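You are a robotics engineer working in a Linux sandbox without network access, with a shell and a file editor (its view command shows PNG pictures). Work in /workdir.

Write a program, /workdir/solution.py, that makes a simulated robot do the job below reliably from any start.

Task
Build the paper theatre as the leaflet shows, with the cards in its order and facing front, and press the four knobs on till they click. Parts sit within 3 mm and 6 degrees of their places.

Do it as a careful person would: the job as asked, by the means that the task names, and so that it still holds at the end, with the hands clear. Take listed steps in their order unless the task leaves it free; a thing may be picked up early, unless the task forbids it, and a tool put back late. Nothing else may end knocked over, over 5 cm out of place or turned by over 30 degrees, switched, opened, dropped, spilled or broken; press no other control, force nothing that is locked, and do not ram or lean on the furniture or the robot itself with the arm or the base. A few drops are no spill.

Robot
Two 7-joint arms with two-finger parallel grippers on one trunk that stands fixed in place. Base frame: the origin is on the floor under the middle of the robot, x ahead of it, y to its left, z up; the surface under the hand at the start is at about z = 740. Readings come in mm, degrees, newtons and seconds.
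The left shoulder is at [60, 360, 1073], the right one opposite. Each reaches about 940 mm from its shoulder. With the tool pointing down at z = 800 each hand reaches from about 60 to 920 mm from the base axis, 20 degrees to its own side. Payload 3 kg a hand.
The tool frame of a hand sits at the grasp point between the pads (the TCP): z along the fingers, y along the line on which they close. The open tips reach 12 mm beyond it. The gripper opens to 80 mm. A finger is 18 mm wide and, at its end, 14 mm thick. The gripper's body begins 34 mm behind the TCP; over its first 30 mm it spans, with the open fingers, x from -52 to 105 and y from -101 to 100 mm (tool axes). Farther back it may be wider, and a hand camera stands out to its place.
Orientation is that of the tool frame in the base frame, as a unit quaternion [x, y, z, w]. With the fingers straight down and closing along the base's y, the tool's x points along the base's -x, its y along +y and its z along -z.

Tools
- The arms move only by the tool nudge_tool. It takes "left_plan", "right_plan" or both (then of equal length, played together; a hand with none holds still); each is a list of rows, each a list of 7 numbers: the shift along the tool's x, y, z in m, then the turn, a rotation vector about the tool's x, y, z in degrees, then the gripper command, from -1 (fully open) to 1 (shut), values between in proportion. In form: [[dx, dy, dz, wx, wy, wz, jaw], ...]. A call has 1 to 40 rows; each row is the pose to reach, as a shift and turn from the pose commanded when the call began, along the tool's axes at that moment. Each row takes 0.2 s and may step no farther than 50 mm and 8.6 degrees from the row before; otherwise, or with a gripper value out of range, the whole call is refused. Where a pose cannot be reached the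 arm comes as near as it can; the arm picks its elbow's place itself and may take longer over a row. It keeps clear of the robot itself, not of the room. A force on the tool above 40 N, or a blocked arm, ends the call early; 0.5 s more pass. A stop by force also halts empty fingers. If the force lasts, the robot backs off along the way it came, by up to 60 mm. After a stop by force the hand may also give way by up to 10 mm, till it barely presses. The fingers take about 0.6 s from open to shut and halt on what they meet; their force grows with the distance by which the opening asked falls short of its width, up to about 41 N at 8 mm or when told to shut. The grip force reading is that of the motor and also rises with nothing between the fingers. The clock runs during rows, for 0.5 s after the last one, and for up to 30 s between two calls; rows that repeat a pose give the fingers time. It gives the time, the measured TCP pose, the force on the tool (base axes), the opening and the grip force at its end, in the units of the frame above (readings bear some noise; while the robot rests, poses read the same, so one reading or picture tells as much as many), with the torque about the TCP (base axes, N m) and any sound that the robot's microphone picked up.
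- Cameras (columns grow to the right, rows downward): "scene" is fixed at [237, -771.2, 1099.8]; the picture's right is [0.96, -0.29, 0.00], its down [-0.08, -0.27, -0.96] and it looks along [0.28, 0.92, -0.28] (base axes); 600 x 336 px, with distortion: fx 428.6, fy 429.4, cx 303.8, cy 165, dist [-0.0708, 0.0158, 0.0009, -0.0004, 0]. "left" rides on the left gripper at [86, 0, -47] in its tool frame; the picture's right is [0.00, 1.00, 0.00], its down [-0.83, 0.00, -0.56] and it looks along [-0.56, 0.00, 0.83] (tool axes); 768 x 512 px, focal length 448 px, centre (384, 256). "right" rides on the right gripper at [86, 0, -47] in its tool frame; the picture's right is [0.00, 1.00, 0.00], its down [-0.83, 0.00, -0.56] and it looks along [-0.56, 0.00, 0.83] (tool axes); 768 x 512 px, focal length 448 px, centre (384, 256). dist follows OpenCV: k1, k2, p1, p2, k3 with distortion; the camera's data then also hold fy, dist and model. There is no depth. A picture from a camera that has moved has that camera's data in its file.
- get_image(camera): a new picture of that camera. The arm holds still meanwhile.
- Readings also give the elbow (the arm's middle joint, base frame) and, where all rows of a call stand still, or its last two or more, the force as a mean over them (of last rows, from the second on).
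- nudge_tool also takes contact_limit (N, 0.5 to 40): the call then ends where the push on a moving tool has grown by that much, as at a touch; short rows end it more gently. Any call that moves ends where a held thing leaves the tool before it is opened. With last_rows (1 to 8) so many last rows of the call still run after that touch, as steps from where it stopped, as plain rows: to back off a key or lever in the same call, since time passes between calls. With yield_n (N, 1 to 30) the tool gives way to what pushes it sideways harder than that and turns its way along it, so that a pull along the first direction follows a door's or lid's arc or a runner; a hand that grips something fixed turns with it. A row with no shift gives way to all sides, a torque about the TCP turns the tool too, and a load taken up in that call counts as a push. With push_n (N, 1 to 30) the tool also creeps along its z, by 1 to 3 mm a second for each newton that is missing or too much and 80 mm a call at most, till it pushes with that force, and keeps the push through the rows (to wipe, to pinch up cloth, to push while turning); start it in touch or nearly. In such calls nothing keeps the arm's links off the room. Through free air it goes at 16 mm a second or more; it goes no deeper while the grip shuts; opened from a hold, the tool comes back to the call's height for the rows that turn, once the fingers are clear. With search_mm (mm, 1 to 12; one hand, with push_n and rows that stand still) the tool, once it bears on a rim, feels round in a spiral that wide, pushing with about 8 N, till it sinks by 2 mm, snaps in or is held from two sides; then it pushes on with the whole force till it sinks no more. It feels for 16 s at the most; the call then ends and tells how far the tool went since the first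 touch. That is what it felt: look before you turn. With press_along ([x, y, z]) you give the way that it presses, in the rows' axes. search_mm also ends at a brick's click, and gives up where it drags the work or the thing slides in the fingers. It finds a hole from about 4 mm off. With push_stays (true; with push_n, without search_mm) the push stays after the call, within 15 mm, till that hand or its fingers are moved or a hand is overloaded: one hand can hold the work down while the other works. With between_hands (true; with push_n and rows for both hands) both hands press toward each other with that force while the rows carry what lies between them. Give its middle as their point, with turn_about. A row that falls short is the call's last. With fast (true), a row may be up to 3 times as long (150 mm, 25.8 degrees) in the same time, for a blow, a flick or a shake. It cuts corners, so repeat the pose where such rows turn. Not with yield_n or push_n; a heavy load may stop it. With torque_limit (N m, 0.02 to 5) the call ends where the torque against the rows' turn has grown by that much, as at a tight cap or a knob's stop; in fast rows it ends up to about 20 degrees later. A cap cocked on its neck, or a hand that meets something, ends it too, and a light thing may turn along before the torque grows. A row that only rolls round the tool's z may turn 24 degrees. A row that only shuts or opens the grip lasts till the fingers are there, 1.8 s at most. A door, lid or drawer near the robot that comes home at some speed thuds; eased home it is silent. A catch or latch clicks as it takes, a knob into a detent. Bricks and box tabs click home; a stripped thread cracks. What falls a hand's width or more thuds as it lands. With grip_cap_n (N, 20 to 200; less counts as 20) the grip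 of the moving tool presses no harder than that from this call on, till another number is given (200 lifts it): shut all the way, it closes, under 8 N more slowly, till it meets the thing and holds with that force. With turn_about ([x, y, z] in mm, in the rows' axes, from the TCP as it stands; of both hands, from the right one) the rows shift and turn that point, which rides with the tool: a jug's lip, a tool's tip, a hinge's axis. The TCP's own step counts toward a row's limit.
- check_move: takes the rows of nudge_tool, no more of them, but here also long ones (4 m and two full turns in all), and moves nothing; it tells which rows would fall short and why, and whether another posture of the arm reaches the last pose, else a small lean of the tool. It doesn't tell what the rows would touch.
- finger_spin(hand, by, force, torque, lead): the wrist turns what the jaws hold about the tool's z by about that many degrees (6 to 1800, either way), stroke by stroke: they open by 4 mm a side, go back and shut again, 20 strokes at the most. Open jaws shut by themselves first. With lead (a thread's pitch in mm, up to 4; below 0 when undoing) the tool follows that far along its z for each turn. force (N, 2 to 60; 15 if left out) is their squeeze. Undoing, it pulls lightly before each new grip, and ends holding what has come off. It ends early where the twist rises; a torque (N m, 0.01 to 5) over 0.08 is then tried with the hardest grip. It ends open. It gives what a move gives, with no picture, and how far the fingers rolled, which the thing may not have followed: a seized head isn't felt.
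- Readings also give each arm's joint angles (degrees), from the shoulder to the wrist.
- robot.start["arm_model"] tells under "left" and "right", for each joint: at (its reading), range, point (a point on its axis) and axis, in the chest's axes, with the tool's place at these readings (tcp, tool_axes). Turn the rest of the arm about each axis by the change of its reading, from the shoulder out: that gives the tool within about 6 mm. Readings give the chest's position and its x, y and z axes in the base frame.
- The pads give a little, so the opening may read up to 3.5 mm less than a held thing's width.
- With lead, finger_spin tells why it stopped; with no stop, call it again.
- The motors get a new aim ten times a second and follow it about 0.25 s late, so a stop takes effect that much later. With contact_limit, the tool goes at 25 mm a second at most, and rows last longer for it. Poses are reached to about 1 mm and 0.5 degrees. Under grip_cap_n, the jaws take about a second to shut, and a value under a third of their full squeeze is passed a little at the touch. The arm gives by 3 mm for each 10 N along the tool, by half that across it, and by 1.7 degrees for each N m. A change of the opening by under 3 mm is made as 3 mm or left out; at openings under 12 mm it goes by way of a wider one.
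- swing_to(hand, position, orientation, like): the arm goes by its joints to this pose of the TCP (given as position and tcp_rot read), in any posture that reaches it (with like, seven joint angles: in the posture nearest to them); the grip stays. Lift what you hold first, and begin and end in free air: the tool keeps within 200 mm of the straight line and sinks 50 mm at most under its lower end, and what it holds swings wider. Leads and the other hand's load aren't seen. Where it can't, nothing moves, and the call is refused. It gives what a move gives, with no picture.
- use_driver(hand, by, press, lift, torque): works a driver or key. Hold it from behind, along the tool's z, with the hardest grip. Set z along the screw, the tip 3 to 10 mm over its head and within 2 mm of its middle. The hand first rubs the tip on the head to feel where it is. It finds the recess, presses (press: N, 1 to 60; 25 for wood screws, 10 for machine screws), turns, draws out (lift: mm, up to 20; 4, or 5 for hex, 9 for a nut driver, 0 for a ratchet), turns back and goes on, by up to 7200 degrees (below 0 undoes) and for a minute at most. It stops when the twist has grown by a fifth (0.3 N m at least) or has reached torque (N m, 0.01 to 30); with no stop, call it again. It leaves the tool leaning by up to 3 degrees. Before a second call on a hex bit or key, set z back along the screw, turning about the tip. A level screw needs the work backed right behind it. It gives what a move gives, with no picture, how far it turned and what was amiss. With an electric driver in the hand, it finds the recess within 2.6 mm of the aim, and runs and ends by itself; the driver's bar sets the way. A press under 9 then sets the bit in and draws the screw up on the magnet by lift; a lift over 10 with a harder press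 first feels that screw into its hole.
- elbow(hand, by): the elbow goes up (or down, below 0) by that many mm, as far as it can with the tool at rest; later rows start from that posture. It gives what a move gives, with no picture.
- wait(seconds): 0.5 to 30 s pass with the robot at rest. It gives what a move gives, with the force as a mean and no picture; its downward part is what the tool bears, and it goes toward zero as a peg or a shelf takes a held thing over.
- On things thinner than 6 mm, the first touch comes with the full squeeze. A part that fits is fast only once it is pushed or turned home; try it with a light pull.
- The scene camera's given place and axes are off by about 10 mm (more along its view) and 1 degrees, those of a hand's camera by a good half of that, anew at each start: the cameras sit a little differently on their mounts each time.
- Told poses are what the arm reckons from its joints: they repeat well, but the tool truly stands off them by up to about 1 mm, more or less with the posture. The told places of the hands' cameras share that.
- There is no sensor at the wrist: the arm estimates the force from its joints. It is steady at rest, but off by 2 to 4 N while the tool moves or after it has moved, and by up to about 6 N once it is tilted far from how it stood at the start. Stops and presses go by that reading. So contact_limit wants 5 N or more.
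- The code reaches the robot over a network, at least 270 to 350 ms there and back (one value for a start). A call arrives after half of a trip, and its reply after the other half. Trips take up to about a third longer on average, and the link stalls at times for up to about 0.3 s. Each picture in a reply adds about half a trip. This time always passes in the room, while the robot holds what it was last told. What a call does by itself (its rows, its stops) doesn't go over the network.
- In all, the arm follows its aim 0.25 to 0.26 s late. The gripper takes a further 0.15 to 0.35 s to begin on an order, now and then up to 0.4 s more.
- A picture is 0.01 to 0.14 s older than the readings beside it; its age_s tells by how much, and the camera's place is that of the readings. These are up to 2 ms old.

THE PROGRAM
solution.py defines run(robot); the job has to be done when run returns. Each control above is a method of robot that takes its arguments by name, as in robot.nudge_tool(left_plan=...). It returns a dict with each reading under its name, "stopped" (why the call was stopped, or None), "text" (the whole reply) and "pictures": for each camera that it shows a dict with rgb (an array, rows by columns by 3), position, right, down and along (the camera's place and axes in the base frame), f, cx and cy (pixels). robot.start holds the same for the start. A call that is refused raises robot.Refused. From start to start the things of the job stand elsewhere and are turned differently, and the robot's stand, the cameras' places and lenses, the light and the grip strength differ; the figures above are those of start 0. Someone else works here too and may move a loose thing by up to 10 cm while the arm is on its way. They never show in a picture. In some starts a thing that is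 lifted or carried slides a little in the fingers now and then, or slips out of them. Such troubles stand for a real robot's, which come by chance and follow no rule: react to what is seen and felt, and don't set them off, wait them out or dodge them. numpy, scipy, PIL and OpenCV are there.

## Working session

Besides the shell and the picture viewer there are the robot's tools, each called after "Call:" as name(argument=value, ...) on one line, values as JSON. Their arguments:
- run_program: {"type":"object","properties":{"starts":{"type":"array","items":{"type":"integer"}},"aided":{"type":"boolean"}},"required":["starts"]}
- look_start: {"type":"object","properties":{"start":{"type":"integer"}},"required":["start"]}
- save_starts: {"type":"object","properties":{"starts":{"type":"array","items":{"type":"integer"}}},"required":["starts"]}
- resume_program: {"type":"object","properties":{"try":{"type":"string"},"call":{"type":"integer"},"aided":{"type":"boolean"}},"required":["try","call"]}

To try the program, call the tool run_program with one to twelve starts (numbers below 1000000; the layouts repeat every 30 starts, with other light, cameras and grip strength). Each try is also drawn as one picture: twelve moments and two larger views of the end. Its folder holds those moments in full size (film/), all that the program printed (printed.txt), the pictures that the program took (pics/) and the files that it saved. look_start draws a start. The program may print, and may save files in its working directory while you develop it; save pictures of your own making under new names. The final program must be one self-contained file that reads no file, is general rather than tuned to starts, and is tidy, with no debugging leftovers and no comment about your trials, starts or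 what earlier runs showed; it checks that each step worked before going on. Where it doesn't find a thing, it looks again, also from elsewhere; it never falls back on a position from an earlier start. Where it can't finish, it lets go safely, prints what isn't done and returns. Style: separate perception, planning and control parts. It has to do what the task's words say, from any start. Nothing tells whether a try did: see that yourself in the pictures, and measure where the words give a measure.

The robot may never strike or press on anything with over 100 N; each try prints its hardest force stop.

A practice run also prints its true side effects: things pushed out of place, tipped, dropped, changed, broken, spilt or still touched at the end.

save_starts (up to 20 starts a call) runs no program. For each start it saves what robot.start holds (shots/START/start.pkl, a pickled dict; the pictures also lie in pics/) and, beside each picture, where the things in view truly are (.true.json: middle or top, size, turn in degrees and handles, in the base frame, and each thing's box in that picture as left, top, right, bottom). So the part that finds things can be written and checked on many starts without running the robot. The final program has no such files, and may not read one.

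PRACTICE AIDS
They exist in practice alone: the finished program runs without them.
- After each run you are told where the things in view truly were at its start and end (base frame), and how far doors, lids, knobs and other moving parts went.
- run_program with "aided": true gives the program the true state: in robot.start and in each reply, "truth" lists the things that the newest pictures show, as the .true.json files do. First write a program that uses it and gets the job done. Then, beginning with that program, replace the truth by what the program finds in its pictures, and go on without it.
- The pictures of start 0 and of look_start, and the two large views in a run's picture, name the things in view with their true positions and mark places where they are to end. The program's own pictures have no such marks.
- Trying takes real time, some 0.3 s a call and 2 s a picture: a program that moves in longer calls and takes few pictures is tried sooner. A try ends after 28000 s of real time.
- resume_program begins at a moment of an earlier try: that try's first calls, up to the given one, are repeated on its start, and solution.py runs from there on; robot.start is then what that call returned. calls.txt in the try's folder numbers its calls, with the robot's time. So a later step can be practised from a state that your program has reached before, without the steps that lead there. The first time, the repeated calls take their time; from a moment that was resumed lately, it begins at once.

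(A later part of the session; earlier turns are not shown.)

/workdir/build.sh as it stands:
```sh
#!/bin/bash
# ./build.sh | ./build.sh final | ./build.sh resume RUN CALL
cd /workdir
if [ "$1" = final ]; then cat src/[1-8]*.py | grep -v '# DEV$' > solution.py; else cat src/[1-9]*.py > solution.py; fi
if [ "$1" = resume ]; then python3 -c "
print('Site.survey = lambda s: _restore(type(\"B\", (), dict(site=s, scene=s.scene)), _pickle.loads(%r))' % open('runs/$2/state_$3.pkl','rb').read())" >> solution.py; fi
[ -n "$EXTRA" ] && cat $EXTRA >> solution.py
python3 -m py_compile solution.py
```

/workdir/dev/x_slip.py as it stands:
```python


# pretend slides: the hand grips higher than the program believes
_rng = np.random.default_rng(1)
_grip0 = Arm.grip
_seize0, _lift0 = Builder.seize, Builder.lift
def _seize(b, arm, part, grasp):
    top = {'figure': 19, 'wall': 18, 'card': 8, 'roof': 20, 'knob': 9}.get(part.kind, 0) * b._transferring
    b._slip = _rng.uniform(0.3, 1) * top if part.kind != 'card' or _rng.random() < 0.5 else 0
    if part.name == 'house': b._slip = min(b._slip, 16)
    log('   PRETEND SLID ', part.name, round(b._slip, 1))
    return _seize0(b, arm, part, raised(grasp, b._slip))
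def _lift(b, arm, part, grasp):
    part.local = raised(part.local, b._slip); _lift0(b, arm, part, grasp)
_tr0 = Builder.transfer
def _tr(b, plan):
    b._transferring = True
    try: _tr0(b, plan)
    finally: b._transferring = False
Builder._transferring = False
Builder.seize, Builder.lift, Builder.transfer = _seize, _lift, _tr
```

```bash
cd /workdir; cat src/60_control.py src/65_site.py src/68_fitting.py
```

```text
# ======================================================================================================================
# Control
# ======================================================================================================================

OPEN = 80.0


class Trouble(Exception):
    """A step did not work."""


class Dropped(Trouble):
    """A part has left the fingers."""


class Arm:
    """One arm with its gripper and its camera."""

    def __init__(self, robot, side):
        self.robot, self.side = robot, side
        self.reach = Reach(side, robot.start)
        self.eye = Eye()
        self.reply = robot.start
        self.bias = np.zeros(3)     # from the reading of the tool's place to where the camera's place puts it
        self.aim = self.pose
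        self.opening = self.width
        self.hand = Thing("hand", Shape(), self.pose)
        self.pads = Thing("pads", Shape(), parent=self.hand)
        self.load = None
        self.clicks = 0
        self.rest = hand_pose(380, self.reach.sign * 560, 1060)

    @property
    def pose(self):
        turn = Rotation.from_quat(self.reply[self.side + "_tcp_rot"]).as_rotvec(degrees=True)
        return pose(self.reply[self.side + "_position"] + self.bias, turn)

    @property
    def width(self):
        return self.reply[self.side + "_width"]

    @property
    def force(self):
        return np.array(self.reply[self.side + "_contact_force"])

    @property
    def holding(self):
        return self.load is not None and self.width > max(0.7, HANDLING[self.load.kind].width - 3)

    def look(self):
        picture = self.robot.get_image(camera=self.side)["pictures"][self.side]
        view = View(picture, self.eye, self.width)
        self.bias = self.bias + (view.hand[:3, 3] - self.pose[:3, 3]) / 2
        self.aim = between(self.aim, view.hand, 0.6)
        self.hand.local = view.hand
        return view

    def bringing(self, place):
        """The pose of the hand that has its load at this place."""
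        return place @ inverse(self.pads.local @ self.load.local)

    def _send(self, poses, **options):
        jaw = float(np.clip(1 - 2 * self.opening / OPEN, -1, 1))
        rows = []
        for hand in poses:
            step = offset(self.aim, hand)
            if rows and length(step[3:] - rows[-1][3:6]) > 90:
                step[3:] -= 360 * unit(step[3:])
            rows.append([*(step[:3] / 1000).tolist(), *step[3:].tolist(), jaw])
        self.reply = self.robot.nudge_tool(**{self.side + "_plan": rows}, **options)
        stop = self.reply["stopped"]
        self.hand.local = self.pose
        self.aim = poses[-1] if not stop else self._nearest_on([self.aim] + poses) if "row's line" in stop else self.pose
        self.clicks += any(sound in str(self.reply.get("heard")) for sound in ("snap", "click"))
        log("   !!", stop, self.reply.get("heard"), self.width, level=3 * (not self.reply.get("heard") and (not stop or "row's line" in stop)))  # DEV
        if self.load is not None and not self.holding:
            raise Dropped(f"the {self.load.name} slipped out of the fingers")
        return stop

    def play(self, poses, **options):
        """Goes through the poses, one row each. Returns why the arm was stopped, or None."""
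        for first in range(0, len(poses), 40):
            stop = self._send(poses[first:first + 40], **options)
            if not stop and length(offset(self.aim, self.pose)) > 3 and length(self.force) < 8:
                log("   LAG", offset(self.aim, self.pose))  # DEV
                stop = self._send([self.aim] * 6)       # near its full stretch the arm lags behind
            if stop:
                return stop
            if length(offset(self.aim, self.pose)) > 15:
                self.aim = self.pose
                return "the arm fell short"
        return None

    def _nearest_on(self, poses):
        """The pose on the way through these poses that is nearest to the hand."""
        way = [between(start, end, share) for start, end in zip(poses, poses[1:]) for share in np.linspace(0, 1, 26)]
        reached = self.pose[:3, 3]
        return min(way, key=lambda hand: length(hand[:3, 3] - reached))

    def move(self, *targets, step=40.0, turn_step=7.0, **options):
        """Goes straight from target to target. Returns why the arm was stopped, or None."""
        poses = []
        for start, end in zip((self.aim,) + targets, targets):
            poses += poses[-1:] * (step > 10) + self.reach.path(start, end, step, turn_step)
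        return self.play(poses, **options)

    def glide(self, *targets, **options):
        """A move through free air. Its end tells how the commanded pose really lies."""
        stop = self.move(*targets, **options)
        if stop:
            raise Trouble(f"the {self.side} arm did not get there: {stop}")
        if length(offset(self.aim, self.pose)) > 2:
            self.aim = self.pose

    def creep(self, *targets, limit=10.0):
        """A slow move that ends at a touch. Returns why the arm was stopped, or None."""
        return self.move(*targets, step=5.0, turn_step=2.0, contact_limit=limit)

    def above(self, hand, height):
        """The pose, raised as far as it takes to bring the hand and its load above the height."""
        points = [corner for box in hand_boxes(self.opening) for corner in itertools.product(*box)]
        if self.load is not None:
            points += list(apply(self.pads.local @ self.load.local, self.load.shape.corners))
        return raised(hand, max(0.0, height - apply(hand, points)[:, 2].min()))

    def travel(self, target, height):
        """Goes up to the height, across, and down to the target."""
        stops = [self.above(end, height) for end in (self.aim, target) if self.above(end, height)[2, 3] > end[2, 3] + 2]
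        pace = {} if self.load is None else {"step": 30.0, "turn_step": 6.0}
        self.glide(*stops, target, **pace)

    def grip(self, opening):
        self.opening = opening
        self.play([self.aim])

    def withdraw(self, opening, height):
        """Opens the fingers and takes them straight up, to above the height."""
        self.grip(opening)
        self.glide(self.above(raised(self.aim, 70), height), step=20)



# Hand poses from which the left camera overlooks the table: x, y, z, yaw and pitch. The right one mirrors them.
OVERLOOKS = [(560, 30, 1130, 0, 15), (670, 220, 1120, 0, 15), (500, 220, 1130, 0, 20)]
MORE_OVERLOOKS = [(700, 60, 1100, -20, 15), (640, 380, 1120, 0, 20), (430, 330, 1110, 0, 25), (430, 60, 1110, -20, 25)]


class Site:
    """The two arms at the table. Moves them about, and keeps the scene up to date with what their cameras show."""

    def __init__(self, robot):
        self.arms = {side: Arm(robot, side) for side in ("left", "right")}
        self.reaches = {side: arm.reach for side, arm in self.arms.items()}
        self.scene = Scene()

    def park(self, but=None):
        for arm in self.arms.values():
            if arm is not but and length(offset(arm.aim, arm.rest)) > 20:
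                arm.travel(arm.rest, self.scene.headroom())

    def go(self, arm, target):
        """Takes an arm to a pose, once the other one is out of the way."""
        self.park(but=arm)
        arm.travel(target, self.scene.headroom())

    def look_from(self, arm, hand):
        self.go(arm, arm.above(hand, self.scene.headroom()))
        return arm.look()

    def overlook(self, arm, spots):
        sign = arm.reach.sign
        return [self.look_from(arm, hand_pose(x, sign * y, z, sign * yaw, pitch)) for x, y, z, yaw, pitch in spots]

    def survey(self):
        """Calibrates the cameras, and finds and names all things of the kit."""
        scene, views = self.scene, []
        for arm in self.arms.values():
            views += self.calibrate(arm)
        for arm in (None, *reversed(self.arms.values())):
            fresh = self.overlook(arm, OVERLOOKS + MORE_OVERLOOKS) if arm and scene.missing() else views
            for kind in scene.missing():
                scene.discover(kind, fresh)
        if scene.missing():
            raise Trouble("not found: " + ", ".join(scene.missing()))
        scene.stake_out(views)
        for name in ("card rack", "figure stand"):
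            self.inspect(scene[name], self.arms.values(), scene.name_parts)

    def calibrate(self, arm):
        """Calibrates an arm's camera by looking at the stage from several sides. Returns the views."""
        scene, views, sightings = self.scene, [], []
        for spots, turn in ((OVERLOOKS, 0), (MORE_OVERLOOKS, -20), (OVERLOOKS, 15)):
            views = self.overlook(arm, spots)
            sightings += [(view.told, scene.sight_stage(view)) for view in views]
            for yaw, pitch in ((-5, -10), (55, -5), (105, 0), (150, 15)) if "stage" not in scene.missing() else ():
                hand = looking_at(scene["stage"].pose[:3, 3] + (0, 0, 35), 320, -arm.reach.sign * (yaw + turn), pitch)
                if arm.reach.strain(hand) < 0.7:
                    views.append(self.look_from(arm, hand))
                    sightings.append((views[-1].told, scene.sight_stage(views[-1])))
            place = arm.eye.calibrate([sighting for sighting in sightings if sighting[1] is not None])
            if place is not None:
                scene["stage"].local = place
                return views
        raise Trouble(f"the {arm.side} camera does not show the stage well enough")

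    def inspect(self, base, arms, check=None):
        """Looks at a thing from one side after another, till a view shows it and passes the check."""
        distance = 260 if check and base.kind == "figure stand" else 400
        for sides in (FACING, FACING if check else ASKANCE):
            options = [(arm, hand) for arm in arms for hand in viewpoints(self.scene, arm.reach, base, distance, sides)]
            for arm, hand in sorted(options, key=lambda option: length(offset(option[0].aim, option[1])))[:3]:
                view = self.look_from(arm, hand)
                if self.scene.follow(view, base) and (check is None or check(view, base)):
                    return
        raise Trouble(f"cannot make out the {base.name}")

    def watch(self, arm, base):
        """Looks at a thing on the table. Returns the view, or None where something was not at its known place."""
        view = arm.look()
        steady = True
        for thing in [base] + self.scene.strays(view, base):
            before = thing.pose
            found = self.scene.follow(view, thing)
            if not found:
                self.inspect(thing, [arm])
            steady = steady and found and length(offset(before, thing.pose)) < 8
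            log("   MOVED", thing.name, found, offset(before, thing.pose), level=3 * steady)  # DEV
        return view if steady else None


class Fitting:
    """Brings the part in a hand home: to its seat on the stage, or back to the one on its stand."""

    NUDGES = ((0, 0), (0, 0), (0, 0.8), (0, -0.8), (0.8, 0), (-0.8, 0))     # where to aim in one try after another
    HOPS = ((1.2, 0), (-1.2, 0), (0, 1), (0, -1), (2.4, 0), (-2.4, 0))       # along the hand's axes

    def __init__(self, site, arm, base, seat):
        self.site, self.scene, self.arm, self.base, self.seat = site, site.scene, arm, base, seat
        self.part, self.way = arm.load, HANDLING[arm.load.kind]
        self.nudge = np.eye(4)
        self.enter = {"card": self.slide_in, "roof": self.put_over, "knob": self.press_on}.get(self.part.kind, self.slot_in)
        if base.kind != "stage":
            self.way = self.way._replace(entry=max(0, base.shape.bounds[1][2] - seat[2, 3]), release=0)
            self.enter = self.put_over if self.part.kind == "knob" else self.slot_in

    @property
    def place(self):
        return self.base.pose @ self.seat @ self.nudge

    @property
    def height(self):
        return offset(self.place, self.part.pose)[2]

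    def run(self):
        """Ends with the part in its seat, still between the fingers."""
        for x, y in self.NUDGES:
            self.nudge = pose((x, y, 0))
            self.line_up()
            if self.enter():
                self.arm.load, self.part.parent = None, self.base
                self.part.local = self.part.seat = self.seat
                return
            log("   FAILED", self.part.name, self.arm.look() and "")  # DEV
            if self.height > self.way.entry + 3:
                self.hang_lower()
            self.arm.glide(raised(self.arm.aim, max(5, self.way.entry + 10 - self.height)), step=8)
        raise Trouble(f"the {self.part.name} does not go in")

    def look(self):
        """Finds the seat and the part anew. Returns the view, or None where either was not where it was thought."""
        view = self.site.watch(self.arm, self.base)
        if view is None:
            return None
        before = self.arm.pads.local
        if not self.scene.find_in_hand(view, self.arm.pads):
            raise Trouble(f"cannot make out the {self.part.name} in the fingers")
        log("   at", offset(self.place, self.part.pose))  # DEV
        return view if length(offset(before, self.arm.pads.local)) < 5 else None

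    def line_up(self):
        """Ends with the part closely above the way into its seat."""
        arm, entry = self.arm, self.way.entry
        aside = pose((0, -4 * (self.part.kind == "wall"), 0))       # a wall passes the posts on its way down
        for _ in range(6):
            hand = arm.bringing(raised(self.place, self.way.release))
            if arm.reach.strain(hand) > 1.15 or crowding(hand, self.way.opening, self.scene.obstacles(self.part)) > 1.6:
                raise Trouble(f"the hand cannot get to the place of the {self.part.name} with this grasp")
            self.site.go(arm, arm.above(arm.bringing(raised(self.place @ aside, entry + 40)), self.scene.headroom()))
            view = self.look()
            if view:
                if self.enter == self.slide_in:
                    self.scene.gauge_walls(view)
                arm.glide(arm.bringing(raised(self.place @ aside, entry + 35)), step=10)
                if arm.creep(arm.bringing(raised(self.place @ aside, entry + 22)), arm.bringing(raised(self.place, entry + 9))):
                    self.hang_lower()
                elif self.look():
                    return
        raise Trouble(f"the {self.base.name} does not stay in its place")

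    def hang_lower(self):
        """The part touched too soon. Unless a new look shows why, it has slid down in the fingers."""
        log("   EARLY touch", self.height)  # DEV
        if self.look() and self.height > self.way.entry + 3:
            pads = self.arm.pads
            pads.local = pads.seat = inverse(self.arm.hand.pose) @ raised(pads.pose, self.way.entry - self.height)

    def lower(self, *ways, limit=7):
        """Lowers the part through poses relative to its place, till it is there or touches. Returns its height."""
        self.arm.creep(*[self.arm.bringing(self.place @ way) for way in ways], limit=limit)
        log("   lowered", offset(self.place, self.part.pose), self.arm.force, bool(self.arm.reply["stopped"]), _extra(self.arm.reply))  # DEV
        return self.height

    def ground(self, view):
        """The part touches a rim of known height. That settles its distance from the camera, which pictures tell poorly."""
        corners = apply(self.part.pose, self.part.shape.corners)
        lowest = corners[corners[:, 2] < corners[:, 2].min() + 0.5]
        ray = min(lowest - view.pose[:3, 3], key=length)
        shift = ray / ray[2] * np.clip(self.place[2, 3] + self.way.entry - lowest[:, 2].min(), -2.5, 2.5)
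        self.arm.pads.local = inverse(view.hand) @ pose(shift) @ self.arm.pads.pose
        log("   grounded", shift)  # DEV

    def slot_in(self):
        """A flat part goes into a slot. If it lands on the rim, it is lined up anew and rubbed across the slot."""
        slant, swing = (0.0, 0.9) if self.part.kind == "figure" else (1.2, 1.2)
        slant = pose(turn=(0, slant * np.sign(self.place[:3, 0] @ self.arm.aim[:3, 0]), 0))
        self.lower(raised(slant, self.way.entry + 3.5), slant)
        for x in (0, 0, 1.2, -1.2):
            view = 3.5 <= self.height <= self.way.entry + 3 and self.look()
            if not view:
                break
            self.ground(view)
            rim = [pose((x, 0, self.height + 0.7)) @ slant]
            rim += [pose((x, 0, self.height + 98.3), (angle, 0, 0)) @ raised(slant, -100) for angle in (0, -swing, swing, 0)]
            self.arm.move(*[self.arm.bringing(self.place @ way) for way in rim], step=1.5, turn_step=0.25)
            log("   rubbed", offset(self.place, self.part.pose), self.arm.force, bool(self.arm.reply["stopped"]))  # DEV
            self.lower(pose((x, 0, 0)) @ slant)
        return self.height < 3.5

    def slide_in(self):
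        """A card goes down its grooves. Where the walls lean together, it enters corner first and spreads them."""
        left, right = sorted(apply(wall.local, (0, -4, 112))[0] for wall in self.scene.walls())
        ways = [((left + right) / 2, 3, 0)]
        if right - left < 128:
            ways = [(right - 64.3, 6, 2.5), (right - 64.3, -0.3, 2.5), (left + 64.6, -0.3, 2.5), (left + 64.3, -3, 0)]
        ways = [pose((x, 0, self.way.entry + z), (0, tilt, 0)) for x, z, tilt in ways + [(0, -8, 0)]]
        return self.lower(*ways, pose((0, 0, self.way.release)), limit=9) < self.way.release + 3

    def put_over(self):
        """A part with holes goes over the posts. If it lands on them, it hops about till it finds the way."""
        rim = self.way.entry
        self.lower(pose((0, 0, rim + 3)), pose(), limit=8)
        axes = self.place[:3, :3].T @ self.arm.aim[:3, :2]
        for hop in self.HOPS:
            if not max(3, rim - 3.5) < self.height < rim + 3:
                break
            self.arm.move(raised(self.arm.aim, 2.5), step=2)
            self.nudge = pose(axes @ hop * (1, 1, 0))
            self.lower(*[pose((0, 0, self.height))] * 2, pose(), limit=8)
        return self.height < 3

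    def press_on(self):
        """A knob goes over its post and is pressed till it clicks."""
        clicks = self.arm.clicks
        self.put_over()
        for limit in (24, 34):
            if self.height < self.way.entry - 3.5 and (self.arm.clicks == clicks or limit == 24):
                self.lower(pose((0, 0, -0.42 * limit)), limit=limit)
        return self.arm.clicks > clicks
```

```bash
cd /workdir; cat src/70_job.py src/90_dev.py; cat dev/ev.sh dev/lg.sh dev/sub.py
```

```text
# ======================================================================================================================
# The job
# ======================================================================================================================

AWKWARD = 2.2                       # from this cost of a transfer on, it is worth sliding something into a better place


class Builder:
    """Works through the leaflet's steps."""

    def __init__(self, robot):
        self.site = Site(robot)
        self.scene = self.site.scene

    def seize(self, arm, part, grasp):
        """Closes the fingers on a part where it stands. Returns False where things turn out to stand elsewhere."""
        way, base = HANDLING[part.kind], part.parent or part
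        arm.opening = OPEN
        self.site.go(arm, arm.above(raised(part.pose @ grasp, 70), self.scene.headroom()))
        if not self.site.watch(arm, base):
            return False
        arm.opening = way.opening
        arm.glide(raised(part.pose @ grasp, part.shape.bounds[1][2] - way.point[2] + 25), step=20)
        view = self.site.watch(arm, base)
        if not view:
            return False
        if part in self.scene.parts_of(base):
            share = self.scene.focus(view, part)
            log("   focus", round(share, 2), offset(part.seat, part.local))  # DEV
        if arm.creep(part.pose @ grasp):
            raise Trouble(f"the hand touched something on its way to the {part.name}")
        arm.grip(0)
        log("   gripped", arm.width, arm.reply[arm.side + "_grip_force"], arm.force, offset(part.pose @ grasp, arm.pose))  # DEV
        if abs(arm.width - way.width) > 1.5:
            arm.grip(way.opening)
            raise Trouble(f"the {part.name} is not in the fingers")
        return True

    def lift(self, arm, part, grasp):
        flat = part.kind != "knob"      # the fingers centre a part, and leave it free only between their faces
        miss = offset(arm.pose, part.pose @ grasp) * (flat, 0, 1, 0, flat, 0)
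        self.scene.vacate(part)
        arm.load, arm.pads.local, arm.pads.seat = part, pose(), pose()
        part.parent, part.local = arm.pads, pose(miss[:3], miss[3:]) @ inverse(grasp)
        arm.glide(raised(arm.aim, 20), step=5)

    def drag(self, slide):
        """Slides the stage or a stand over the table."""
        arm, base = self.site.arms[slide.side], slide.part.parent
        log("SLIDE", base.name, slide.part.name, slide.side, round(slide.cost, 2), offset(slide.way[0], slide.way[-1]))  # DEV
        if self.seize(arm, slide.part, slide.grasp):
            hold, start = inverse(base.pose) @ arm.aim, base.pose @ inverse(slide.way[0])
            arm.creep(*[start @ place @ hold for place in slide.way[1:]], limit=15)
            log("   dragged", arm.force, bool(arm.reply["stopped"]))  # DEV
            base.local = levelled(arm.aim @ inverse(hold), TABLE)
            arm.withdraw(HANDLING[slide.part.kind].opening, self.scene.headroom())
            self.site.watch(arm, base)
            log("   off by", offset(start @ slide.way[-1], base.pose))  # DEV

    def transfer(self, plan):
        """Takes a part to its seat on the stage. Where that fails, the part is put back."""
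        arm, part = self.site.arms[plan.side], plan.part
        stand, slot = part.parent, part.seat
        log("PICK", part.name, plan.side, round(plan.cost, 2), offset(DOWN, plan.grasp))  # DEV
        if not self.seize(arm, part, plan.grasp):
            return
        try:
            self.lift(arm, part, plan.grasp)
            Fitting(self.site, arm, self.scene["stage"], plan.seat).run()
        except Dropped:
            raise
        except Trouble as trouble:
            log("TROUBLE in transfer:", trouble)  # DEV
            self.put_back(arm, stand, slot)
            raise trouble
        arm.withdraw(HANDLING[part.kind].opening, self.scene.headroom())
        self.verify(arm, part)

    def put_back(self, arm, stand, slot):
        """Gets rid of the part in a hand: into its slot on its stand, or else onto a free spot of the table."""
        part = arm.load
        if stand is not None:
            try:
                Fitting(self.site, arm, stand, slot).run()
            except Dropped:
                raise
            except Trouble as trouble:
                print(f"The {part.name} goes onto the table, since {trouble}.")
        if arm.load is not None:
            self.set_down(arm)
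        arm.withdraw(HANDLING[part.kind].opening, self.scene.headroom())

    def set_down(self, arm):
        part = arm.load
        place = free_spot(self.scene, arm.reach, part, arm.bringing(pose()))
        self.site.go(arm, arm.bringing(raised(place, 30)))
        arm.creep(arm.bringing(raised(place, -5)))
        arm.load, part.parent, part.local = None, None, place

    def verify(self, arm, part):
        stage = self.scene["stage"]
        for wall in self.scene.walls() if part.kind == "card" else ():
            wall.local = wall.seat
        view = arm.look()
        self.scene.follow(view, stage)
        share = self.scene.focus(view, part)
        log("   VERIFY", part.name, round(share, 2), offset(part.seat, part.local))  # DEV

    def advance(self, steps):
        """Does the next thing: brings a part to its seat, or makes room for that."""
        plan = plan_transfer(self.scene, self.site.reaches, steps[0])
        slide = plan.cost > AWKWARD and plan_slide(self.scene, self.site.reaches, steps, plan)
        if slide:
            self.drag(slide)
        elif plan.cost < IMPOSSIBLE:
            self.transfer(plan)
        else:
            raise Trouble(f"no arm can bring the {plan.part.name} to its place")

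    def build(self):
        self.site.survey()
        setbacks = 0
        for _ in range(60):
            steps = open_steps(self.scene)
            if not steps:
                return
            _snapshot(self)  # DEV
            try:
                self.advance(steps)
            except Trouble as trouble:
                log("TROUBLE", trouble)  # DEV
                setbacks += 1
                if setbacks > 3 or isinstance(trouble, Dropped):
                    raise
        raise Trouble("the work does not get on")


def run(robot):
    builder = Builder(robot)
    try:
        builder.build()
        print("The theatre is built.")
    except Trouble as trouble:
        print("Not done:", trouble)
        _aftermath(builder)  # DEV
    builder.site.park()




# ---- development only: records the robot's replies
import pickle as _pickle, time as _time
class _Rec:
    def __init__(s, robot):
        s._r = robot; s.start = robot.start; s.Refused = robot.Refused; s._f = open('rec.pkl', 'wb'); s._n = 0
        s._dump('start', {}, robot.start)
    def _dump(s, name, kw, r):
        r = dict(r); r['pictures'] = {k: {**p, 'rgb': cv2.imencode('.png', np.asarray(p['rgb'], np.uint8))[1]} for k, p in r.get('pictures', {}).items()}
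        _pickle.dump((name, kw, r), s._f); s._f.flush()
    def __getattr__(s, name):
        def call(**kw):
            r = getattr(s._r, name)(**kw); s._n += 1; s._dump(name, kw, r); _LOG['n'] = s._n
            return r
        return call
_LOG = {'n': 0}
def log(*a, level=0):
    if level <= 1: print(f"[{_LOG['n']}]", *a, flush=True, file=_LOG.setdefault('f', None) or _LOG.__setitem__('f', open('log.txt', 'w')) or _LOG['f'])
def _extra(r):
    return {k: v for k, v in r.items() if not k.startswith(('left', 'right', 'chest', 'stopped', 'text', 'time', 'truth', 'pictures'))}
def _snapshot(b):
    T = b.scene.things
    st = {'things': [(t.kind, t.name, T.index(t.parent) if t.parent in T else None, t.local, t.seat) for t in T],
          'arms': {k: (a.bias, a.eye.correction, a.aim, a.opening) for k, a in b.site.arms.items()}, 'field': b.scene.field, 'leaflet': b.scene.leaflet.local}
    _pickle.dump(st, open(f"state_{_LOG['n']}.pkl", 'wb'))
def _restore(b, st):
    proto = {t.kind: t for k in Scene.BASES for t in stocked(k)}
    T = b.scene.things = [Thing(k, figure_shape(FIGURE_PROFILES[n]) if k == 'figure' else proto[k].shape, l, None, n) for k, n, p, l, s in st['things']]
    for t, (k, n, p, l, s) in zip(T, st['things']): t.parent = None if p is None else T[p]; t.seat = s
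    b.scene.field, b.scene.leaflet = st['field'], Thing('leaflet', leaflet_shape(), st['leaflet'])
    for k, a in b.site.arms.items(): a.bias, a.eye.correction, a.aim, a.opening = st['arms'][k]; a.bias = np.zeros(3) if isinstance(a.bias, list) else a.bias
_look = Arm.look
def _look2(arm):
    view = _look(arm); S = _LOG.get('site')
    if S is not None and S.scene.leaflet is not None:
        T = S.scene.things
        st = {'things': [(t.kind, t.name, T.index(t.parent) if t.parent in T else None if t.parent is None else -1, t.local, t.seat) for t in T],
              'eye': arm.eye.correction, 'pads': (arm.pads.local, arm.pads.seat), 'width': arm.width, 'side': arm.side, 'n': _LOG['n']}
        with open(_LOG.get('looks', 'looks.pkl'), 'ab') as f: _pickle.dump(st, f)
    return view
Arm.look = _look2
_site_init = Site.__init__
def _site_init2(s, robot): _site_init(s, robot); _LOG['site'] = s
Site.__init__ = _site_init2
def _aftermath(b):
    for a in b.site.arms.values():
        if length(offset(a.aim, a.rest)) > 20:
            if not a.holding and a.load is not None: b.scene.things.remove(a.load); a.load = None; _LOG['site'] = None; a.opening = OPEN
            a.look(); b.site.overlook(a, OVERLOOKS[:1])
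_run = run
def run(robot):
    np.set_printoptions(precision=2, suppress=True, linewidth=200)
    t = _time.time()
    _run(_Rec(robot))
    print('real', round(_time.time() - t), 'cpu', round(_time.process_time()))
#!/bin/bash
# ev.sh RUNGLOB : notable events of runs
for d in /workdir/runs/$1*; do echo "== $(basename $d) $(head -1 $d/printed.txt)"; grep -E "MOVED|SLID |TROUBLE|FAILED|!!|DROP|WRONG|LAG|EARLY" $d/log.txt | grep -v "snap" | sed 's/  */ /g' | cut -c1-${W:-150} | head -${N:-14}; done
#!/bin/bash
# lg.sh RUN FROM TO
awk -v a=$2 -v b=$3 '{n=substr($1,2)+0; if(n>=a&&n<=b)print}' /workdir/runs/$1*/log.txt | sed 's/  */ /g' | grep -vE "${X:-zzzz}" | cut -c1-${W:-140}
def sub(f,a,b):
    import glob
    f=glob.glob(f'/workdir/src/{f}*.py')[0] if len(f)<4 else f
    s=open(f).read(); assert s.count(a)==1,(f,a,s.count(a)); open(f,'w').write(s.replace(a,b))
def cut(f,a,b,new):
    import glob
    f=glob.glob(f'/workdir/src/{f}*.py')[0] if len(f)<4 else f
    s=open(f).read(); assert s.count(a)==1,(f,a,s.count(a)); i=s.index(a); j=s.index(b,i+1) if b else len(s); open(f,'w').write(s[:i]+new+s[j:])
```

```bash
cd /workdir; EXTRA=dev/x_slip.py ./build.sh; echo built
```

```text
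built
```

Call:
run_program(starts=[132,133,134,135], aided=true)

```text
start 132: the program ran to its end; ended at 730 s after 360 calls; force stops 0; side effects: none; picture: runs/017_start132/film.png
truly, at the start (base frame, mm): theatre stage middle [603.0, 34.0, 809.0], turned -123.0 degrees; side wall middle [660.0, -150.0, 801.0], turned -90.0 degrees; side wall middle [659.0, -219.0, 801.0], turned 90.0 degrees; sky card middle [682.0, 258.0, 795.0], turned -97.0 degrees; cloud card middle [477.0, 282.0, 795.0], turned -97.0 degrees; mountain card middle [600.0, 268.0, 795.0], turned -97.0 degrees; hill card middle [435.0, 288.0, 795.0], turned -97.0 degrees; lake card middle [560.0, 272.0, 795.0], turned -97.0 degrees; meadow card middle [640.0, 263.0, 795.0], turned -97.0 degrees; curtain card middle [519.0, 277.0, 795.0], turned -97.0 degrees; theatre roof middle [502.0, -241.0, 760.0], turned -102.0 degrees; tree figure middle [421.0, -31.0, 771.0], turned -60.0 degrees; house figure middle [366.0, 64.0, 767.0], turned -60.0 degrees; boat figure middle [393.0, 17.0, 769.0], turned -60.0 degrees; roof knob middle [367.0, -155.0, 759.0], turned -90.0 degrees; roof knob middle [367.0, -200.0, 759.0], turned -90.0 degrees
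truly, at the end (base frame, mm): theatre stage middle [603.0, 33.0, 809.0], turned -123.0 degrees; side wall middle [579.0, -32.0, 804.0], turned 57.0 degrees; sky card middle [654.0, 0.0, 808.0], turned -123.0 degrees; cloud card middle [641.0, 8.0, 808.0], turned -123.0 degrees; mountain card middle [628.0, 16.0, 808.0], turned -123.0 degrees; lake card middle [603.0, 32.0, 808.0], turned -123.0 degrees; meadow card middle [591.0, 41.0, 808.0], turned -123.0 degrees; curtain card middle [577.0, 48.0, 808.0], turned -123.0 degrees; theatre roof middle [616.0, 25.0, 880.0], turned -123.0 degrees; boat figure middle [522.0, 23.0, 773.0], turned -123.0 degrees; roof knob middle [539.0, -18.0, 877.0], turned -93.0 degrees; roof knob middle [609.0, -63.0, 877.0], turned -93.0 degrees; purple brush pen middle [427.0, -563.0, 759.0], turned -90.0 degrees; red brush pen middle [427.0, -526.0, 759.0], turned -90.0 degrees; yellow brush pen middle [427.0, -599.0, 759.0], turned -90.0 degrees; pink brush pen middle [427.0, -491.0, 759.0], turned -90.0 degrees
The theatre is built.
real 1121 cpu 60

start 133: the program ran to its end; ended at 699 s after 352 calls; force stops 0; side effects: none; picture: runs/017_start133/film.png
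truly, at the start (base frame, mm): theatre stage middle [601.0, -106.0, 809.0], turned 92.0 degrees; side wall middle [700.0, -296.0, 801.0], turned -87.0 degrees; side wall middle [704.0, -365.0, 801.0], turned 93.0 degrees; sky card middle [664.0, 130.0, 795.0], turned -88.0 degrees; cloud card middle [458.0, 123.0, 795.0], turned -88.0 degrees; mountain card middle [582.0, 127.0, 795.0], turned -88.0 degrees; hill card middle [416.0, 121.0, 795.0], turned -88.0 degrees; lake card middle [542.0, 126.0, 795.0], turned -88.0 degrees; meadow card middle [622.0, 128.0, 795.0], turned -88.0 degrees; curtain card middle [500.0, 124.0, 795.0], turned -88.0 degrees; theatre roof middle [534.0, -394.0, 760.0], turned -98.0 degrees; tree figure middle [440.0, -171.0, 771.0], turned -66.0 degrees; house figure middle [396.0, -71.0, 767.0], turned -66.0 degrees; boat figure middle [418.0, -121.0, 769.0], turned -66.0 degrees; roof knob middle [381.0, -243.0, 759.0], turned -86.0 degrees; roof knob middle [384.0, -288.0, 759.0], turned -86.0 degrees
truly, at the end (base frame, mm): theatre stage middle [623.0, -143.0, 809.0], turned 118.0 degrees; side wall middle [577.0, -91.0, 804.0], turned -62.0 degrees; side wall middle [642.0, -210.0, 804.0], turned 118.0 degrees; sky card middle [570.0, -172.0, 808.0], turned 119.0 degrees; cloud card middle [583.0, -164.0, 808.0], turned 118.0 degrees; mountain card middle [596.0, -158.0, 808.0], turned 118.0 degrees; lake card middle [623.0, -143.0, 808.0], turned 118.0 degrees; meadow card middle [635.0, -136.0, 808.0], turned 118.0 degrees; curtain card middle [649.0, -130.0, 808.0], turned 118.0 degrees; theatre roof middle [609.0, -150.0, 880.0], turned -62.0 degrees; tree figure middle [702.0, -160.0, 775.0], turned -62.0 degrees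; house figure middle [677.0, -113.0, 771.0], turned -62.0 degrees; boat figure middle [653.0, -68.0, 773.0], turned -62.0 degrees; roof knob middle [535.0, -102.0, 877.0], turned -92.0 degrees; roof knob middle [609.0, -239.0, 877.0], turned -122.0 degrees; roof knob middle [609.0, -62.0, 877.0], turned -142.0 degrees
The theatre is built.
real 1109 cpu 63

start 134: the program ran to its end; ended at 654 s after 348 calls; force stops 0; side effects: none; picture: runs/017_start134/film.png
truly, at the start (base frame, mm): theatre stage middle [622.0, 44.0, 809.0], turned -92.0 degrees; side wall middle [752.0, -164.0, 801.0], turned -80.0 degrees; side wall middle [764.0, -233.0, 801.0], turned 100.0 degrees; sky card middle [785.0, 273.0, 795.0], turned -87.0 degrees; cloud card middle [578.0, 264.0, 795.0], turned -87.0 degrees; mountain card middle [702.0, 270.0, 795.0], turned -87.0 degrees; hill card middle [536.0, 262.0, 795.0], turned -87.0 degrees; lake card middle [662.0, 268.0, 795.0], turned -87.0 degrees; meadow card middle [743.0, 271.0, 795.0], turned -87.0 degrees; curtain card middle [620.0, 266.0, 795.0], turned -87.0 degrees; theatre roof middle [577.0, -223.0, 760.0], turned -90.0 degrees; tree figure middle [451.0, 1.0, 771.0], turned -104.0 degrees; house figure middle [477.0, 108.0, 767.0], turned -104.0 degrees; boat figure middle [464.0, 54.0, 769.0], turned -104.0 degrees; roof knob middle [469.0, -103.0, 759.0], turned -89.0 degrees; roof knob middle [470.0, -148.0, 759.0], turned -89.0 degrees
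truly, at the end (base frame, mm): theatre stage middle [624.0, 45.0, 809.0], turned -92.0 degrees; side wall middle [642.0, 112.0, 804.0], turned -92.0 degrees; side wall middle [637.0, -24.0, 804.0], turned 88.0 degrees; sky card middle [684.0, 43.0, 808.0], turned -92.0 degrees; cloud card middle [669.0, 43.0, 808.0], turned -92.0 degrees; mountain card middle [654.0, 43.0, 808.0], turned -92.0 degrees; hill card middle [639.0, 43.0, 808.0], turned -92.0 degrees; lake card middle [624.0, 44.0, 808.0], turned -92.0 degrees; meadow card middle [609.0, 44.0, 808.0], turned -92.0 degrees; curtain card middle [594.0, 45.0, 808.0], turned -92.0 degrees; theatre roof middle [640.0, 44.0, 880.0], turned -92.0 degrees; tree figure middle [563.0, 99.0, 775.0], turned -92.0 degrees; house figure middle [561.0, 47.0, 771.0], turned -92.0 degrees; boat figure middle [560.0, -5.0, 773.0], turned -92.0 degrees; roof knob middle [601.0, 123.0, 877.0], turned -62.0 degrees; roof knob middle [595.0, -32.0, 877.0], turned -92.0 degrees
The theatre is built.
real 1043 cpu 53

start 135: the program crashed; ended at 396 s after 205 calls; force stops 0; side effects: theatre sky on the floor; picture: runs/017_start135/film.png
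truly, at the start (base frame, mm): theatre stage middle [671.0, -8.0, 809.0], turned 107.0 degrees; side wall middle [794.0, -222.0, 801.0], turned -77.0 degrees; side wall middle [809.0, -290.0, 801.0], turned 103.0 degrees; sky card middle [836.0, 200.0, 795.0], turned -97.0 degrees; cloud card middle [631.0, 225.0, 795.0], turned -97.0 degrees; mountain card middle [755.0, 210.0, 795.0], turned -97.0 degrees; hill card middle [589.0, 230.0, 795.0], turned -97.0 degrees; lake card middle [714.0, 215.0, 795.0], turned -97.0 degrees; meadow card middle [795.0, 205.0, 795.0], turned -97.0 degrees; curtain card middle [673.0, 220.0, 795.0], turned -97.0 degrees; theatre roof middle [617.0, -261.0, 760.0], turned -93.0 degrees; tree figure middle [502.0, -95.0, 771.0], turned -104.0 degrees; house figure middle [528.0, 12.0, 767.0], turned -104.0 degrees; boat figure middle [515.0, -42.0, 769.0], turned -104.0 degrees; roof knob middle [493.0, -188.0, 759.0], turned -92.0 degrees; roof knob middle [491.0, -233.0, 759.0], turned -92.0 degrees
truly, at the end (base frame, mm): theatre stage middle [671.0, -8.0, 809.0], turned 108.0 degrees; side wall middle [676.0, -76.0, 804.0], turned 108.0 degrees; theatre roof middle [617.0, -261.0, 760.0], turned -93.0 degrees; roof knob middle [492.0, -188.0, 759.0], turned -92.0 degrees; roof knob middle [491.0, -233.0, 759.0], turned -92.0 degrees; roof knob middle [490.0, -278.0, 759.0], turned -92.0 degrees; roof knob middle [489.0, -323.0, 759.0], turned -92.0 degrees; knob board middle [491.0, -256.0, 748.0], turned -92.0 degrees; figure holder middle [514.0, -41.0, 747.0], turned -104.0 degrees; blue brush pen middle [577.0, -433.0, 759.0], turned -90.0 degrees; wall holder middle [801.0, -256.0, 747.0], turned -77.0 degrees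; orange brush pen middle [577.0, -468.0, 759.0], turned -90.0 degrees; red brush pen middle [577.0, -576.0, 759.0], turned -90.0 degrees; pink brush pen middle [577.0, -541.0, 759.0], turned -90.0 degrees; purple brush pen middle [577.0, -613.0, 759.0], turned -90.0 degrees; green brush pen middle [577.0, -504.0, 759.0], turned -90.0 degrees
The sky goes onto the table, since the left arm did not get there: the arm fell short.
Traceback (most recent call last):
  File "solution.py", line 1743, in run
    _run(_Rec(robot))
    ~~~~^^^^^^^^^^^^^
  File "solution.py", line 1681, in run
    builder.build()
    ~~~~~~~~~~~~~^^
  File "solution.py", line 1669, in build
    self.advance(steps)
    ~~~~~~~~~~~~^^^^^^^
  File "solution.py", line 1656, in advance
    self.transfer(plan)
    ~~~~~~~~~~~~~^^^^^^
  File "solution.py", line 1762, in _tr
    try: _tr0(b, plan)
         ~~~~^^^^^^^^^
  File "solution.py", line 1605, in transfer
    if not self.seize(arm, part, plan.grasp):
           ~~~~~~~~~~^^^^^^^^^^^^^^^^^^^^^^^
  File "solution.py", line 1756, in _seize
    return _seize0(b, arm, part, raised(grasp, b._slip))
  File "solution.py", line 1560, in seize
    if not self.site.watch(arm, base):
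           ~~~~~~~~~~~~~~~^^^^^^^^^^^
  File "solution.py", line 1393, in watch
    found = self.scene.follow(view, thing)
  File "solution.py", line 807, in follow
    if share > self.SURE or self._settle(base, trials(), max(0.62, share + 0.02)) or share > 0.62:
                            ~~~~~~~~~~~~^^^^^^^^^^^^^^^^^^^^^^^^^^^^^^^^^^^^^^^^^
  File "solution.py", line 781, in _settle
    for view, place in trials:
                       ^^^^^^
  File "solution.py", line 799, in trials
    features = top_features([base] + self.parts_of(base), view)
  File "solution.py", line 635, in top_features
    border.rectangle(0, 0, base.shape.patches[0][2], high[0] + 12, high[1] + 12)
                           ~~~~~~~~~~~~~~~~~~^^^
IndexError: list index out of range
```

```bash
cd /workdir; for s in 132 133 134; do echo == $s; grep -E "MOVED|SLID |TROUBLE|FAILED|!!|LAG|EARLY" runs/017_start$s/log.txt | grep -v snap | grep -v "SLID  .* 0$" | sed 's/  */ /g' | cut -c1-70 | tr '\n' ';' ; echo; done; dev/lg.sh 017_start135 140 205 | tail -32
```

```text
== 132
[35] PRETEND SLID house 12.5;[45] SLID house [ 0.23 0.03 12.74 -0.1 0.14 0. ];[63] PRETEND SLID boat 18.3;[72] SLID boat [-4.38 -0.05 17.22 -0.06 0.01 -0. ];[84] PRETEND SLID tree 7.6;[94] SLID tree [ 0.32 -0.17 5.21 -0.02 0.04 -0. ];[103] PRETEND SLID wall 17.4;[113] SLID wall [ 2.25 0.19 16.9 -0.12 0.16 0.04];[122] PRETEND SLID wall 9.3;[131] SLID wall [ 1.47 0. 9.14 -0.16 0.13 0.01];[140] PRETEND SLID sky 7.0;[153] SLID sky [-0.25 -0.11 7.96 -0.03 0.1 0.02];[162] PRETEND SLID cloud 5.5;[178] PRETEND SLID mountain 6.6;[196] LAG [ 0.26 3.03 0.85 -0. 0.16 -0.09];[212] PRETEND SLID lake 6.8;[229] PRETEND SLID meadow 4.9;[245] PRETEND SLID curtain 4.7;[261] PRETEND SLID roof 8.8;[271] SLID roof [ 0.14 -0.05 9.21 -0.08 0.11 0.19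];[280] PRETEND SLID knob 4.4;[290] SLID knob [ 0.01 -0.08 5. 0.11 -0. -0. ];[298] LAG [-0.22 0.63 -9.83 0.15 -0.15 -0.08];[301] PRETEND SLID knob 7.4;[310] SLID knob [ 0.04 -0.19 7.62 0.12 -0.05 0. ];[320] PRETEND SLID knob 4.5;[329] SLID knob [-0.42 -0.1 4.92 0.05 0. -0. ];[339] PRETEND SLID knob 5.8;[348] SLID knob [-1.01 -0.12 6.85 0.21 -0. -0. ];[356] LAG [-0.99 0.27 -9.85 -0.41 -0.26 -0.2 ];
== 133
[34] PRETEND SLID house 12.5;[43] SLID house [ 0.6 -0.15 11.12 0.01 -0.03 0. ];[52] PRETEND SLID boat 18.3;[61] SLID boat [ 4.76 -0.13 17.03 0.04 0.04 0.01];[73] PRETEND SLID tree 7.6;[82] SLID tree [-1.28 -0.18 6.31 -0.19 0.28 -0. ];[94] PRETEND SLID wall 17.4;[103] SLID wall [ 2.74 -0.1 16.72 -0.16 -1.09 -0.04];[112] PRETEND SLID wall 9.3;[121] SLID wall [ 1.01 -0.18 9.04 -0.34 0.02 -0.05];[130] PRETEND SLID wall 0.0;[158] PRETEND SLID cloud 5.5;[167] SLID cloud [ 0.21 -0.35 4.48 0.04 -0.06 -0.07];[174] PRETEND SLID mountain 6.6;[206] PRETEND SLID lake 6.8;[215] SLID lake [ 0.28 -0.36 5.9 -0.05 -0.22 -0.06];[224] PRETEND SLID meadow 4.9;[233] SLID meadow [ 0.66 -0.32 4.58 0.03 -0.17 -0.08];[240] PRETEND SLID curtain 4.7;[249] SLID curtain [ 0.54 -0.36 4.07 0.07 0.01 -0.07];[256] PRETEND SLID roof 8.8;[265] SLID roof [-0.28 -0.18 8.94 -0.03 -0.05 -0.17];[274] PRETEND SLID knob 4.4;[292] PRETEND SLID knob 7.4;[302] SLID knob [-0.81 -0.05 7.23 -0.08 0. 0. ];[310] LAG [-0.23 0.04 -6.32 -0.29 0.13 -0.01];[313] PRETEND SLID knob 4.5;[322] SLID knob [-0.64 -0.02 4.67 -0.01 -0.08 -0. ];[328] LAG [-1.11 0.14 -5.6 0.22 -0.11 -0.15];[331] PRETEND SLID knob 5.8;[340] SLID knob [-1.61 0.03 6.52 -0.1 -0.02 -0. ];[348] LAG [-0.62 0.27 -9.02 0.27 -0.36 -0.04];
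== 134
[34] PRETEND SLID house 12.5;[43] SLID house [-0.33 -0.05 12.38 -0.22 0.1 -0. ];[51] LAG [-0.61 -0.8 -2.96 0.15 -0.24 0.1 ];[59] PRETEND SLID tree 18.3;[68] SLID tree [ 5.04 -0.03 17.13 -0.08 0.4 -0.01];[77] PRETEND SLID boat 7.6;[86] SLID boat [-2.81 -0.08 7.75 -0.2 -0.03 -0. ];[98] PRETEND SLID wall 17.4;[107] SLID wall [ 2.55 -0.11 17.17 -0.13 0.25 0.04];[116] PRETEND SLID wall 9.3;[125] SLID wall [ 1.28 -0.16 8.91 -0.02 0.22 0.01];[134] PRETEND SLID sky 7.0;[136] LAG [-1.48 -2.63 0.9 0.17 -0.09 0.24];[145] SLID sky [ 0.89 -0.01 3.78 0.1 -0.38 0.02];[152] PRETEND SLID cloud 5.5;[168] PRETEND SLID mountain 6.6;[177] SLID mountain [ 0.99 -0.02 2.95 0. -0.37 0. ];[200] PRETEND SLID lake 6.8;[209] SLID lake [-0.18 0.06 6.32 -0.01 -0.1 0. ];[218] PRETEND SLID meadow 4.9;[234] PRETEND SLID curtain 4.7;[250] PRETEND SLID roof 8.8;[260] SLID roof [ 0.2 -0.1 8.73 -0.08 0.11 0.05];[269] PRETEND SLID knob 4.4;[279] SLID knob [ 1.45 0.03 2.8 -0.03 0.05 0. ];[289] PRETEND SLID knob 7.4;[298] SLID knob [-0.27 0. 7.88 -0.01 0.09 -0. ];[306] LAG [ -1.42 1.07 -10.23 -0.09 0.17 -0.01];[309] PRETEND SLID knob 4.5;[318] SLID knob [ 0.09 0.03 4.58 0.02 -0.03 -0. ];[324] LAG [ -0.86 0.51 -10.76 -0.56 -0.17 0.02];[327] PRETEND SLID knob 5.8;[336] SLID knob [-0.97 0.15 6.66 -0.07 -0.04 0. ];[344] LAG [ -0.73 0.21 -10.31 -0.33 -0.03 0.01];
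[177] lowered [ 0.67 -0.34 99.05 -0.29 -0.17 -0.07] [-1.1 -0.6 -1.1] True {}
[178] FAILED sky 
[181] follow stage 0.86 [ 0.07 -0.51 -0.61 0.08 -0.05 -0.19]
[181] in hand [3.26 0.55] [ 0.39 -0.3 8.37 0.14 15.31 -0. ] | alt [14.1 0.82] [-0.02 3.42 5.87]
[181] SLID sky [-0.02 -0.29 3.42 -0.49 5.87 -0.05]
[181] at [ 8.55 -0.03 139.47 -0.6 -5.46 0.16]
[183] follow stage 0.85 [ 0.05 -0.17 -0.48 0.11 -0.15 -0.14]
[183] in hand [13.74 0.81] [ 0.95 -0.29 11.77 -0.51 21.24 0.03] | alt [11.17 0.75] [-1.02 1.3 0.31]
[183] at [ -0.21 0.62 142.54 -0.07 0.32 0.29]
[183] walls [0. 0.91] [np.float64(-0.2), np.float64(2.3)]
[186] follow stage 0.9 [-0.39 0.04 -0.67 0.08 -0.06 0.14]
[186] in hand [12.07 0.77] [ 1. -0.3 11.91 -0.58 21.31 0.04] | alt [12.47 0.79] [ 1.68 -1.37 0.03]
[186] at [ 0.65 0.4 110.73 0.27 -0.17 -0.22]
[187] lowered [-0.88 -1.01 92.7 -0.33 0.55 0.34] [-0.4 -1.2 -2.4] True {}
[188] FAILED sky 
[191] follow stage 0.92 [-0.18 0.45 -0.11 0.06 -0.18 0.24]
[191] in hand [2.97 0.56] [ 0.62 0.05 11.63 0.17 21.11 -0. ] | alt [10. 0.77] [-1.25 2.25 -0.34]
[191] SLID sky [-1.25 0.24 2.25 0.5 -0.34 0.08]
[191] at [ -0.73 0.69 139.84 0.57 0.49 -0.61]
[191] walls [0. 0.91] [np.float64(-0.2), np.float64(2.2)]
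[194] follow stage 0.91 [-0.1 -0. 0.11 0.03 -0.13 0.08]
[194] in hand [9.05 0.74] [ 0.46 -0.08 14.14 0.07 20.73 0.1 ] | alt [10.96 0.79] [ 0.39 -1.21 -0.65]
[194] at [ 0.36 -0.08 110.9 -0.03 -0.2 -0.28]
[195] lowered [ 0.21 -0.78 88.46 -0.16 0.2 0.26] [ 2.1 -1.2 -1.4] True {}
[196] FAILED sky 
[197] TROUBLE in transfer: the sky does not go in
[198] LAG [11.86 10.46 -4.19 0.36 1.91 7.89]
[203] !! None thud, thud 18.1
[203] TROUBLE the sky does not go in
[203] PICK sky left 0.0 [ 0. 0. -100. -0. -0. -180.]
[203] PRETEND SLID sky 5.5
[205] follow sky 0.01 [ 0. 1.05 0. -0. -0. 0.21]
```

```bash
cd /workdir; X="follow|in hand" dev/lg.sh 017_start135 95 177 | cut -c1-110
```

```text
[96] VERIFY tree 0.86 [-0.18 -0. 0.02 -0.06 -0.01 -0.3 ]
[96] PICK wall right 0.13 [ 0. -2.5 -100. -12.56 0. -179.56]
[96] PRETEND SLID wall 17.4
[100] focus 0.88 [ 0.07 -0.02 -0.09 2.64 0.04 -0.03]
[102] gripped 12.6 33.2 [ 0.5 -0.2 -0.3] [-0.38 -0.33 0.33 0.59 0.05 -0.09]
[105] SLID wall [ 2.12 0.18 17.07 -0.5 0.05 0.01]
[105] at [ -0.66 -4.6 131.62 -0.21 0.11 0.21]
[107] at [ 0.45 -4.39 149.69 -0.17 0.1 0.2 ]
[110] at [ 0.78 0.1 18.53 0.13 -0.32 0.22]
[111] lowered [-0.15 0.89 0.18 0.18 1.36 -0.08] [ 0.4 0.8 -0.7] False {}
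[114] VERIFY wall 0.85 [ 0.21 0.17 -0.29 2.6 -0.08 -0.03]
[114] PICK wall right 0.13 [ 0. -2.5 -100. 0. -8. 0. ]
[114] PRETEND SLID wall 9.3
[118] focus 0.83 [-0.03 -0.15 -0.12 2.75 -0.07 -0.01]
[120] gripped 12.8 32.8 [0.7 0.5 1.3] [-0.24 -0.08 -0.05 0.01 -0.04 -0.05]
[123] SLID wall [1.08 0.08 9. 0.1 0.15 0.02]
[123] at [ 0.17 -3.42 140.79 0.06 0.14 -0.11]
[125] at [ 0.18 -3.54 149.69 0.04 0.14 -0.12]
[128] at [-0.04 -0.19 19.41 0.09 0.2 -0.02]
[129] lowered [-0.05 -0.32 0.94 -0.2 -1.14 -0. ] [0.1 0.2 1.3] False {}
[132] VERIFY wall 0.8 [0.07 0.02 0.05 2.57 0.01 0.17]
[132] PICK sky left 0.8 [ 0. 0. -100. -0. -0. -180.]
[132] PRETEND SLID sky 7.0
[137] focus 0.91 [ 0.56 -0.09 -0.03 1.73 0. -0.05]
[139] gripped 1.2 33.1 [-0.4 0.3 0.6] [-0.38 -0.14 -0.42 -0.27 -0.08 -0.18]
[142] SLID sky [ 0.97 0.1 3.93 0.1 -0.36 0.01]
[142] at [ 0.01 -0.89 137.06 0.35 0.26 0. ]
[142] walls [0.65 0.88] [np.float64(-0.1), np.float64(2.6)]
[145] at [ -0.31 -0.13 110.18 -0.12 -0.01 0.22]
[146] lowered [-0.34 -0.66 98.31 -0.29 -0.27 -0.35] [-0.6 -0.6 -0.4] True {}
[147] FAILED sky 
[150] at [ 0.02 0.58 142.19 0.19 -0.15 0.17]
[150] walls [0.79 0.91] [np.float64(-0.2), np.float64(2.5)]
[153] SLID sky [-0.67 -0.04 1.83 0.02 5.38 -0.01]
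[153] at [ 8.88 0.55 110.19 0.08 -5.41 0.16]
[155] at [ 1.36 -0.89 142.26 -0.1 -0.15 0.1 ]
[155] walls [0. 0.9] [np.float64(-0.2), np.float64(2.5)]
[158] at [ -0.08 0.41 110.9 0.06 0.11 -0.31]
[159] lowered [-0.95 0.09 97.05 -0.21 -0.23 -0.47] [-1. -0.5 -1.4] True {}
[160] FAILED sky 
[163] at [ 0.62 -0.2 142.06 0.26 -0.04 0.08]
[163] walls [0. 0.91] [np.float64(-0.2), np.float64(2.5)]
[166] at [ -0.29 -0.55 111.23 -0.18 0.24 0.09]
[167] lowered [ 0.63 0.04 93.3 0.05 -0.56 0.12] [-1.1 -1.3 -1. ] True {}
[168] FAILED sky 
[171] SLID sky [-0.5 -0.05 2.67 0.03 10.33 0. ]
[171] at [ 16.9 0.34 141.18 0.02 -10.01 0.12]
[173] at [ 0.88 -0.57 142.65 0.05 0.15 0.02]
[173] walls [0. 0.92] [np.float64(-0.2), np.float64(2.5)]
[176] at [ -0.1 0.22 109.49 0.02 -0.29 0.01]
[177] lowered [ 0.67 -0.34 99.05 -0.29 -0.17 -0.07] [-1.1 -0.6 -1.1] True {}
```

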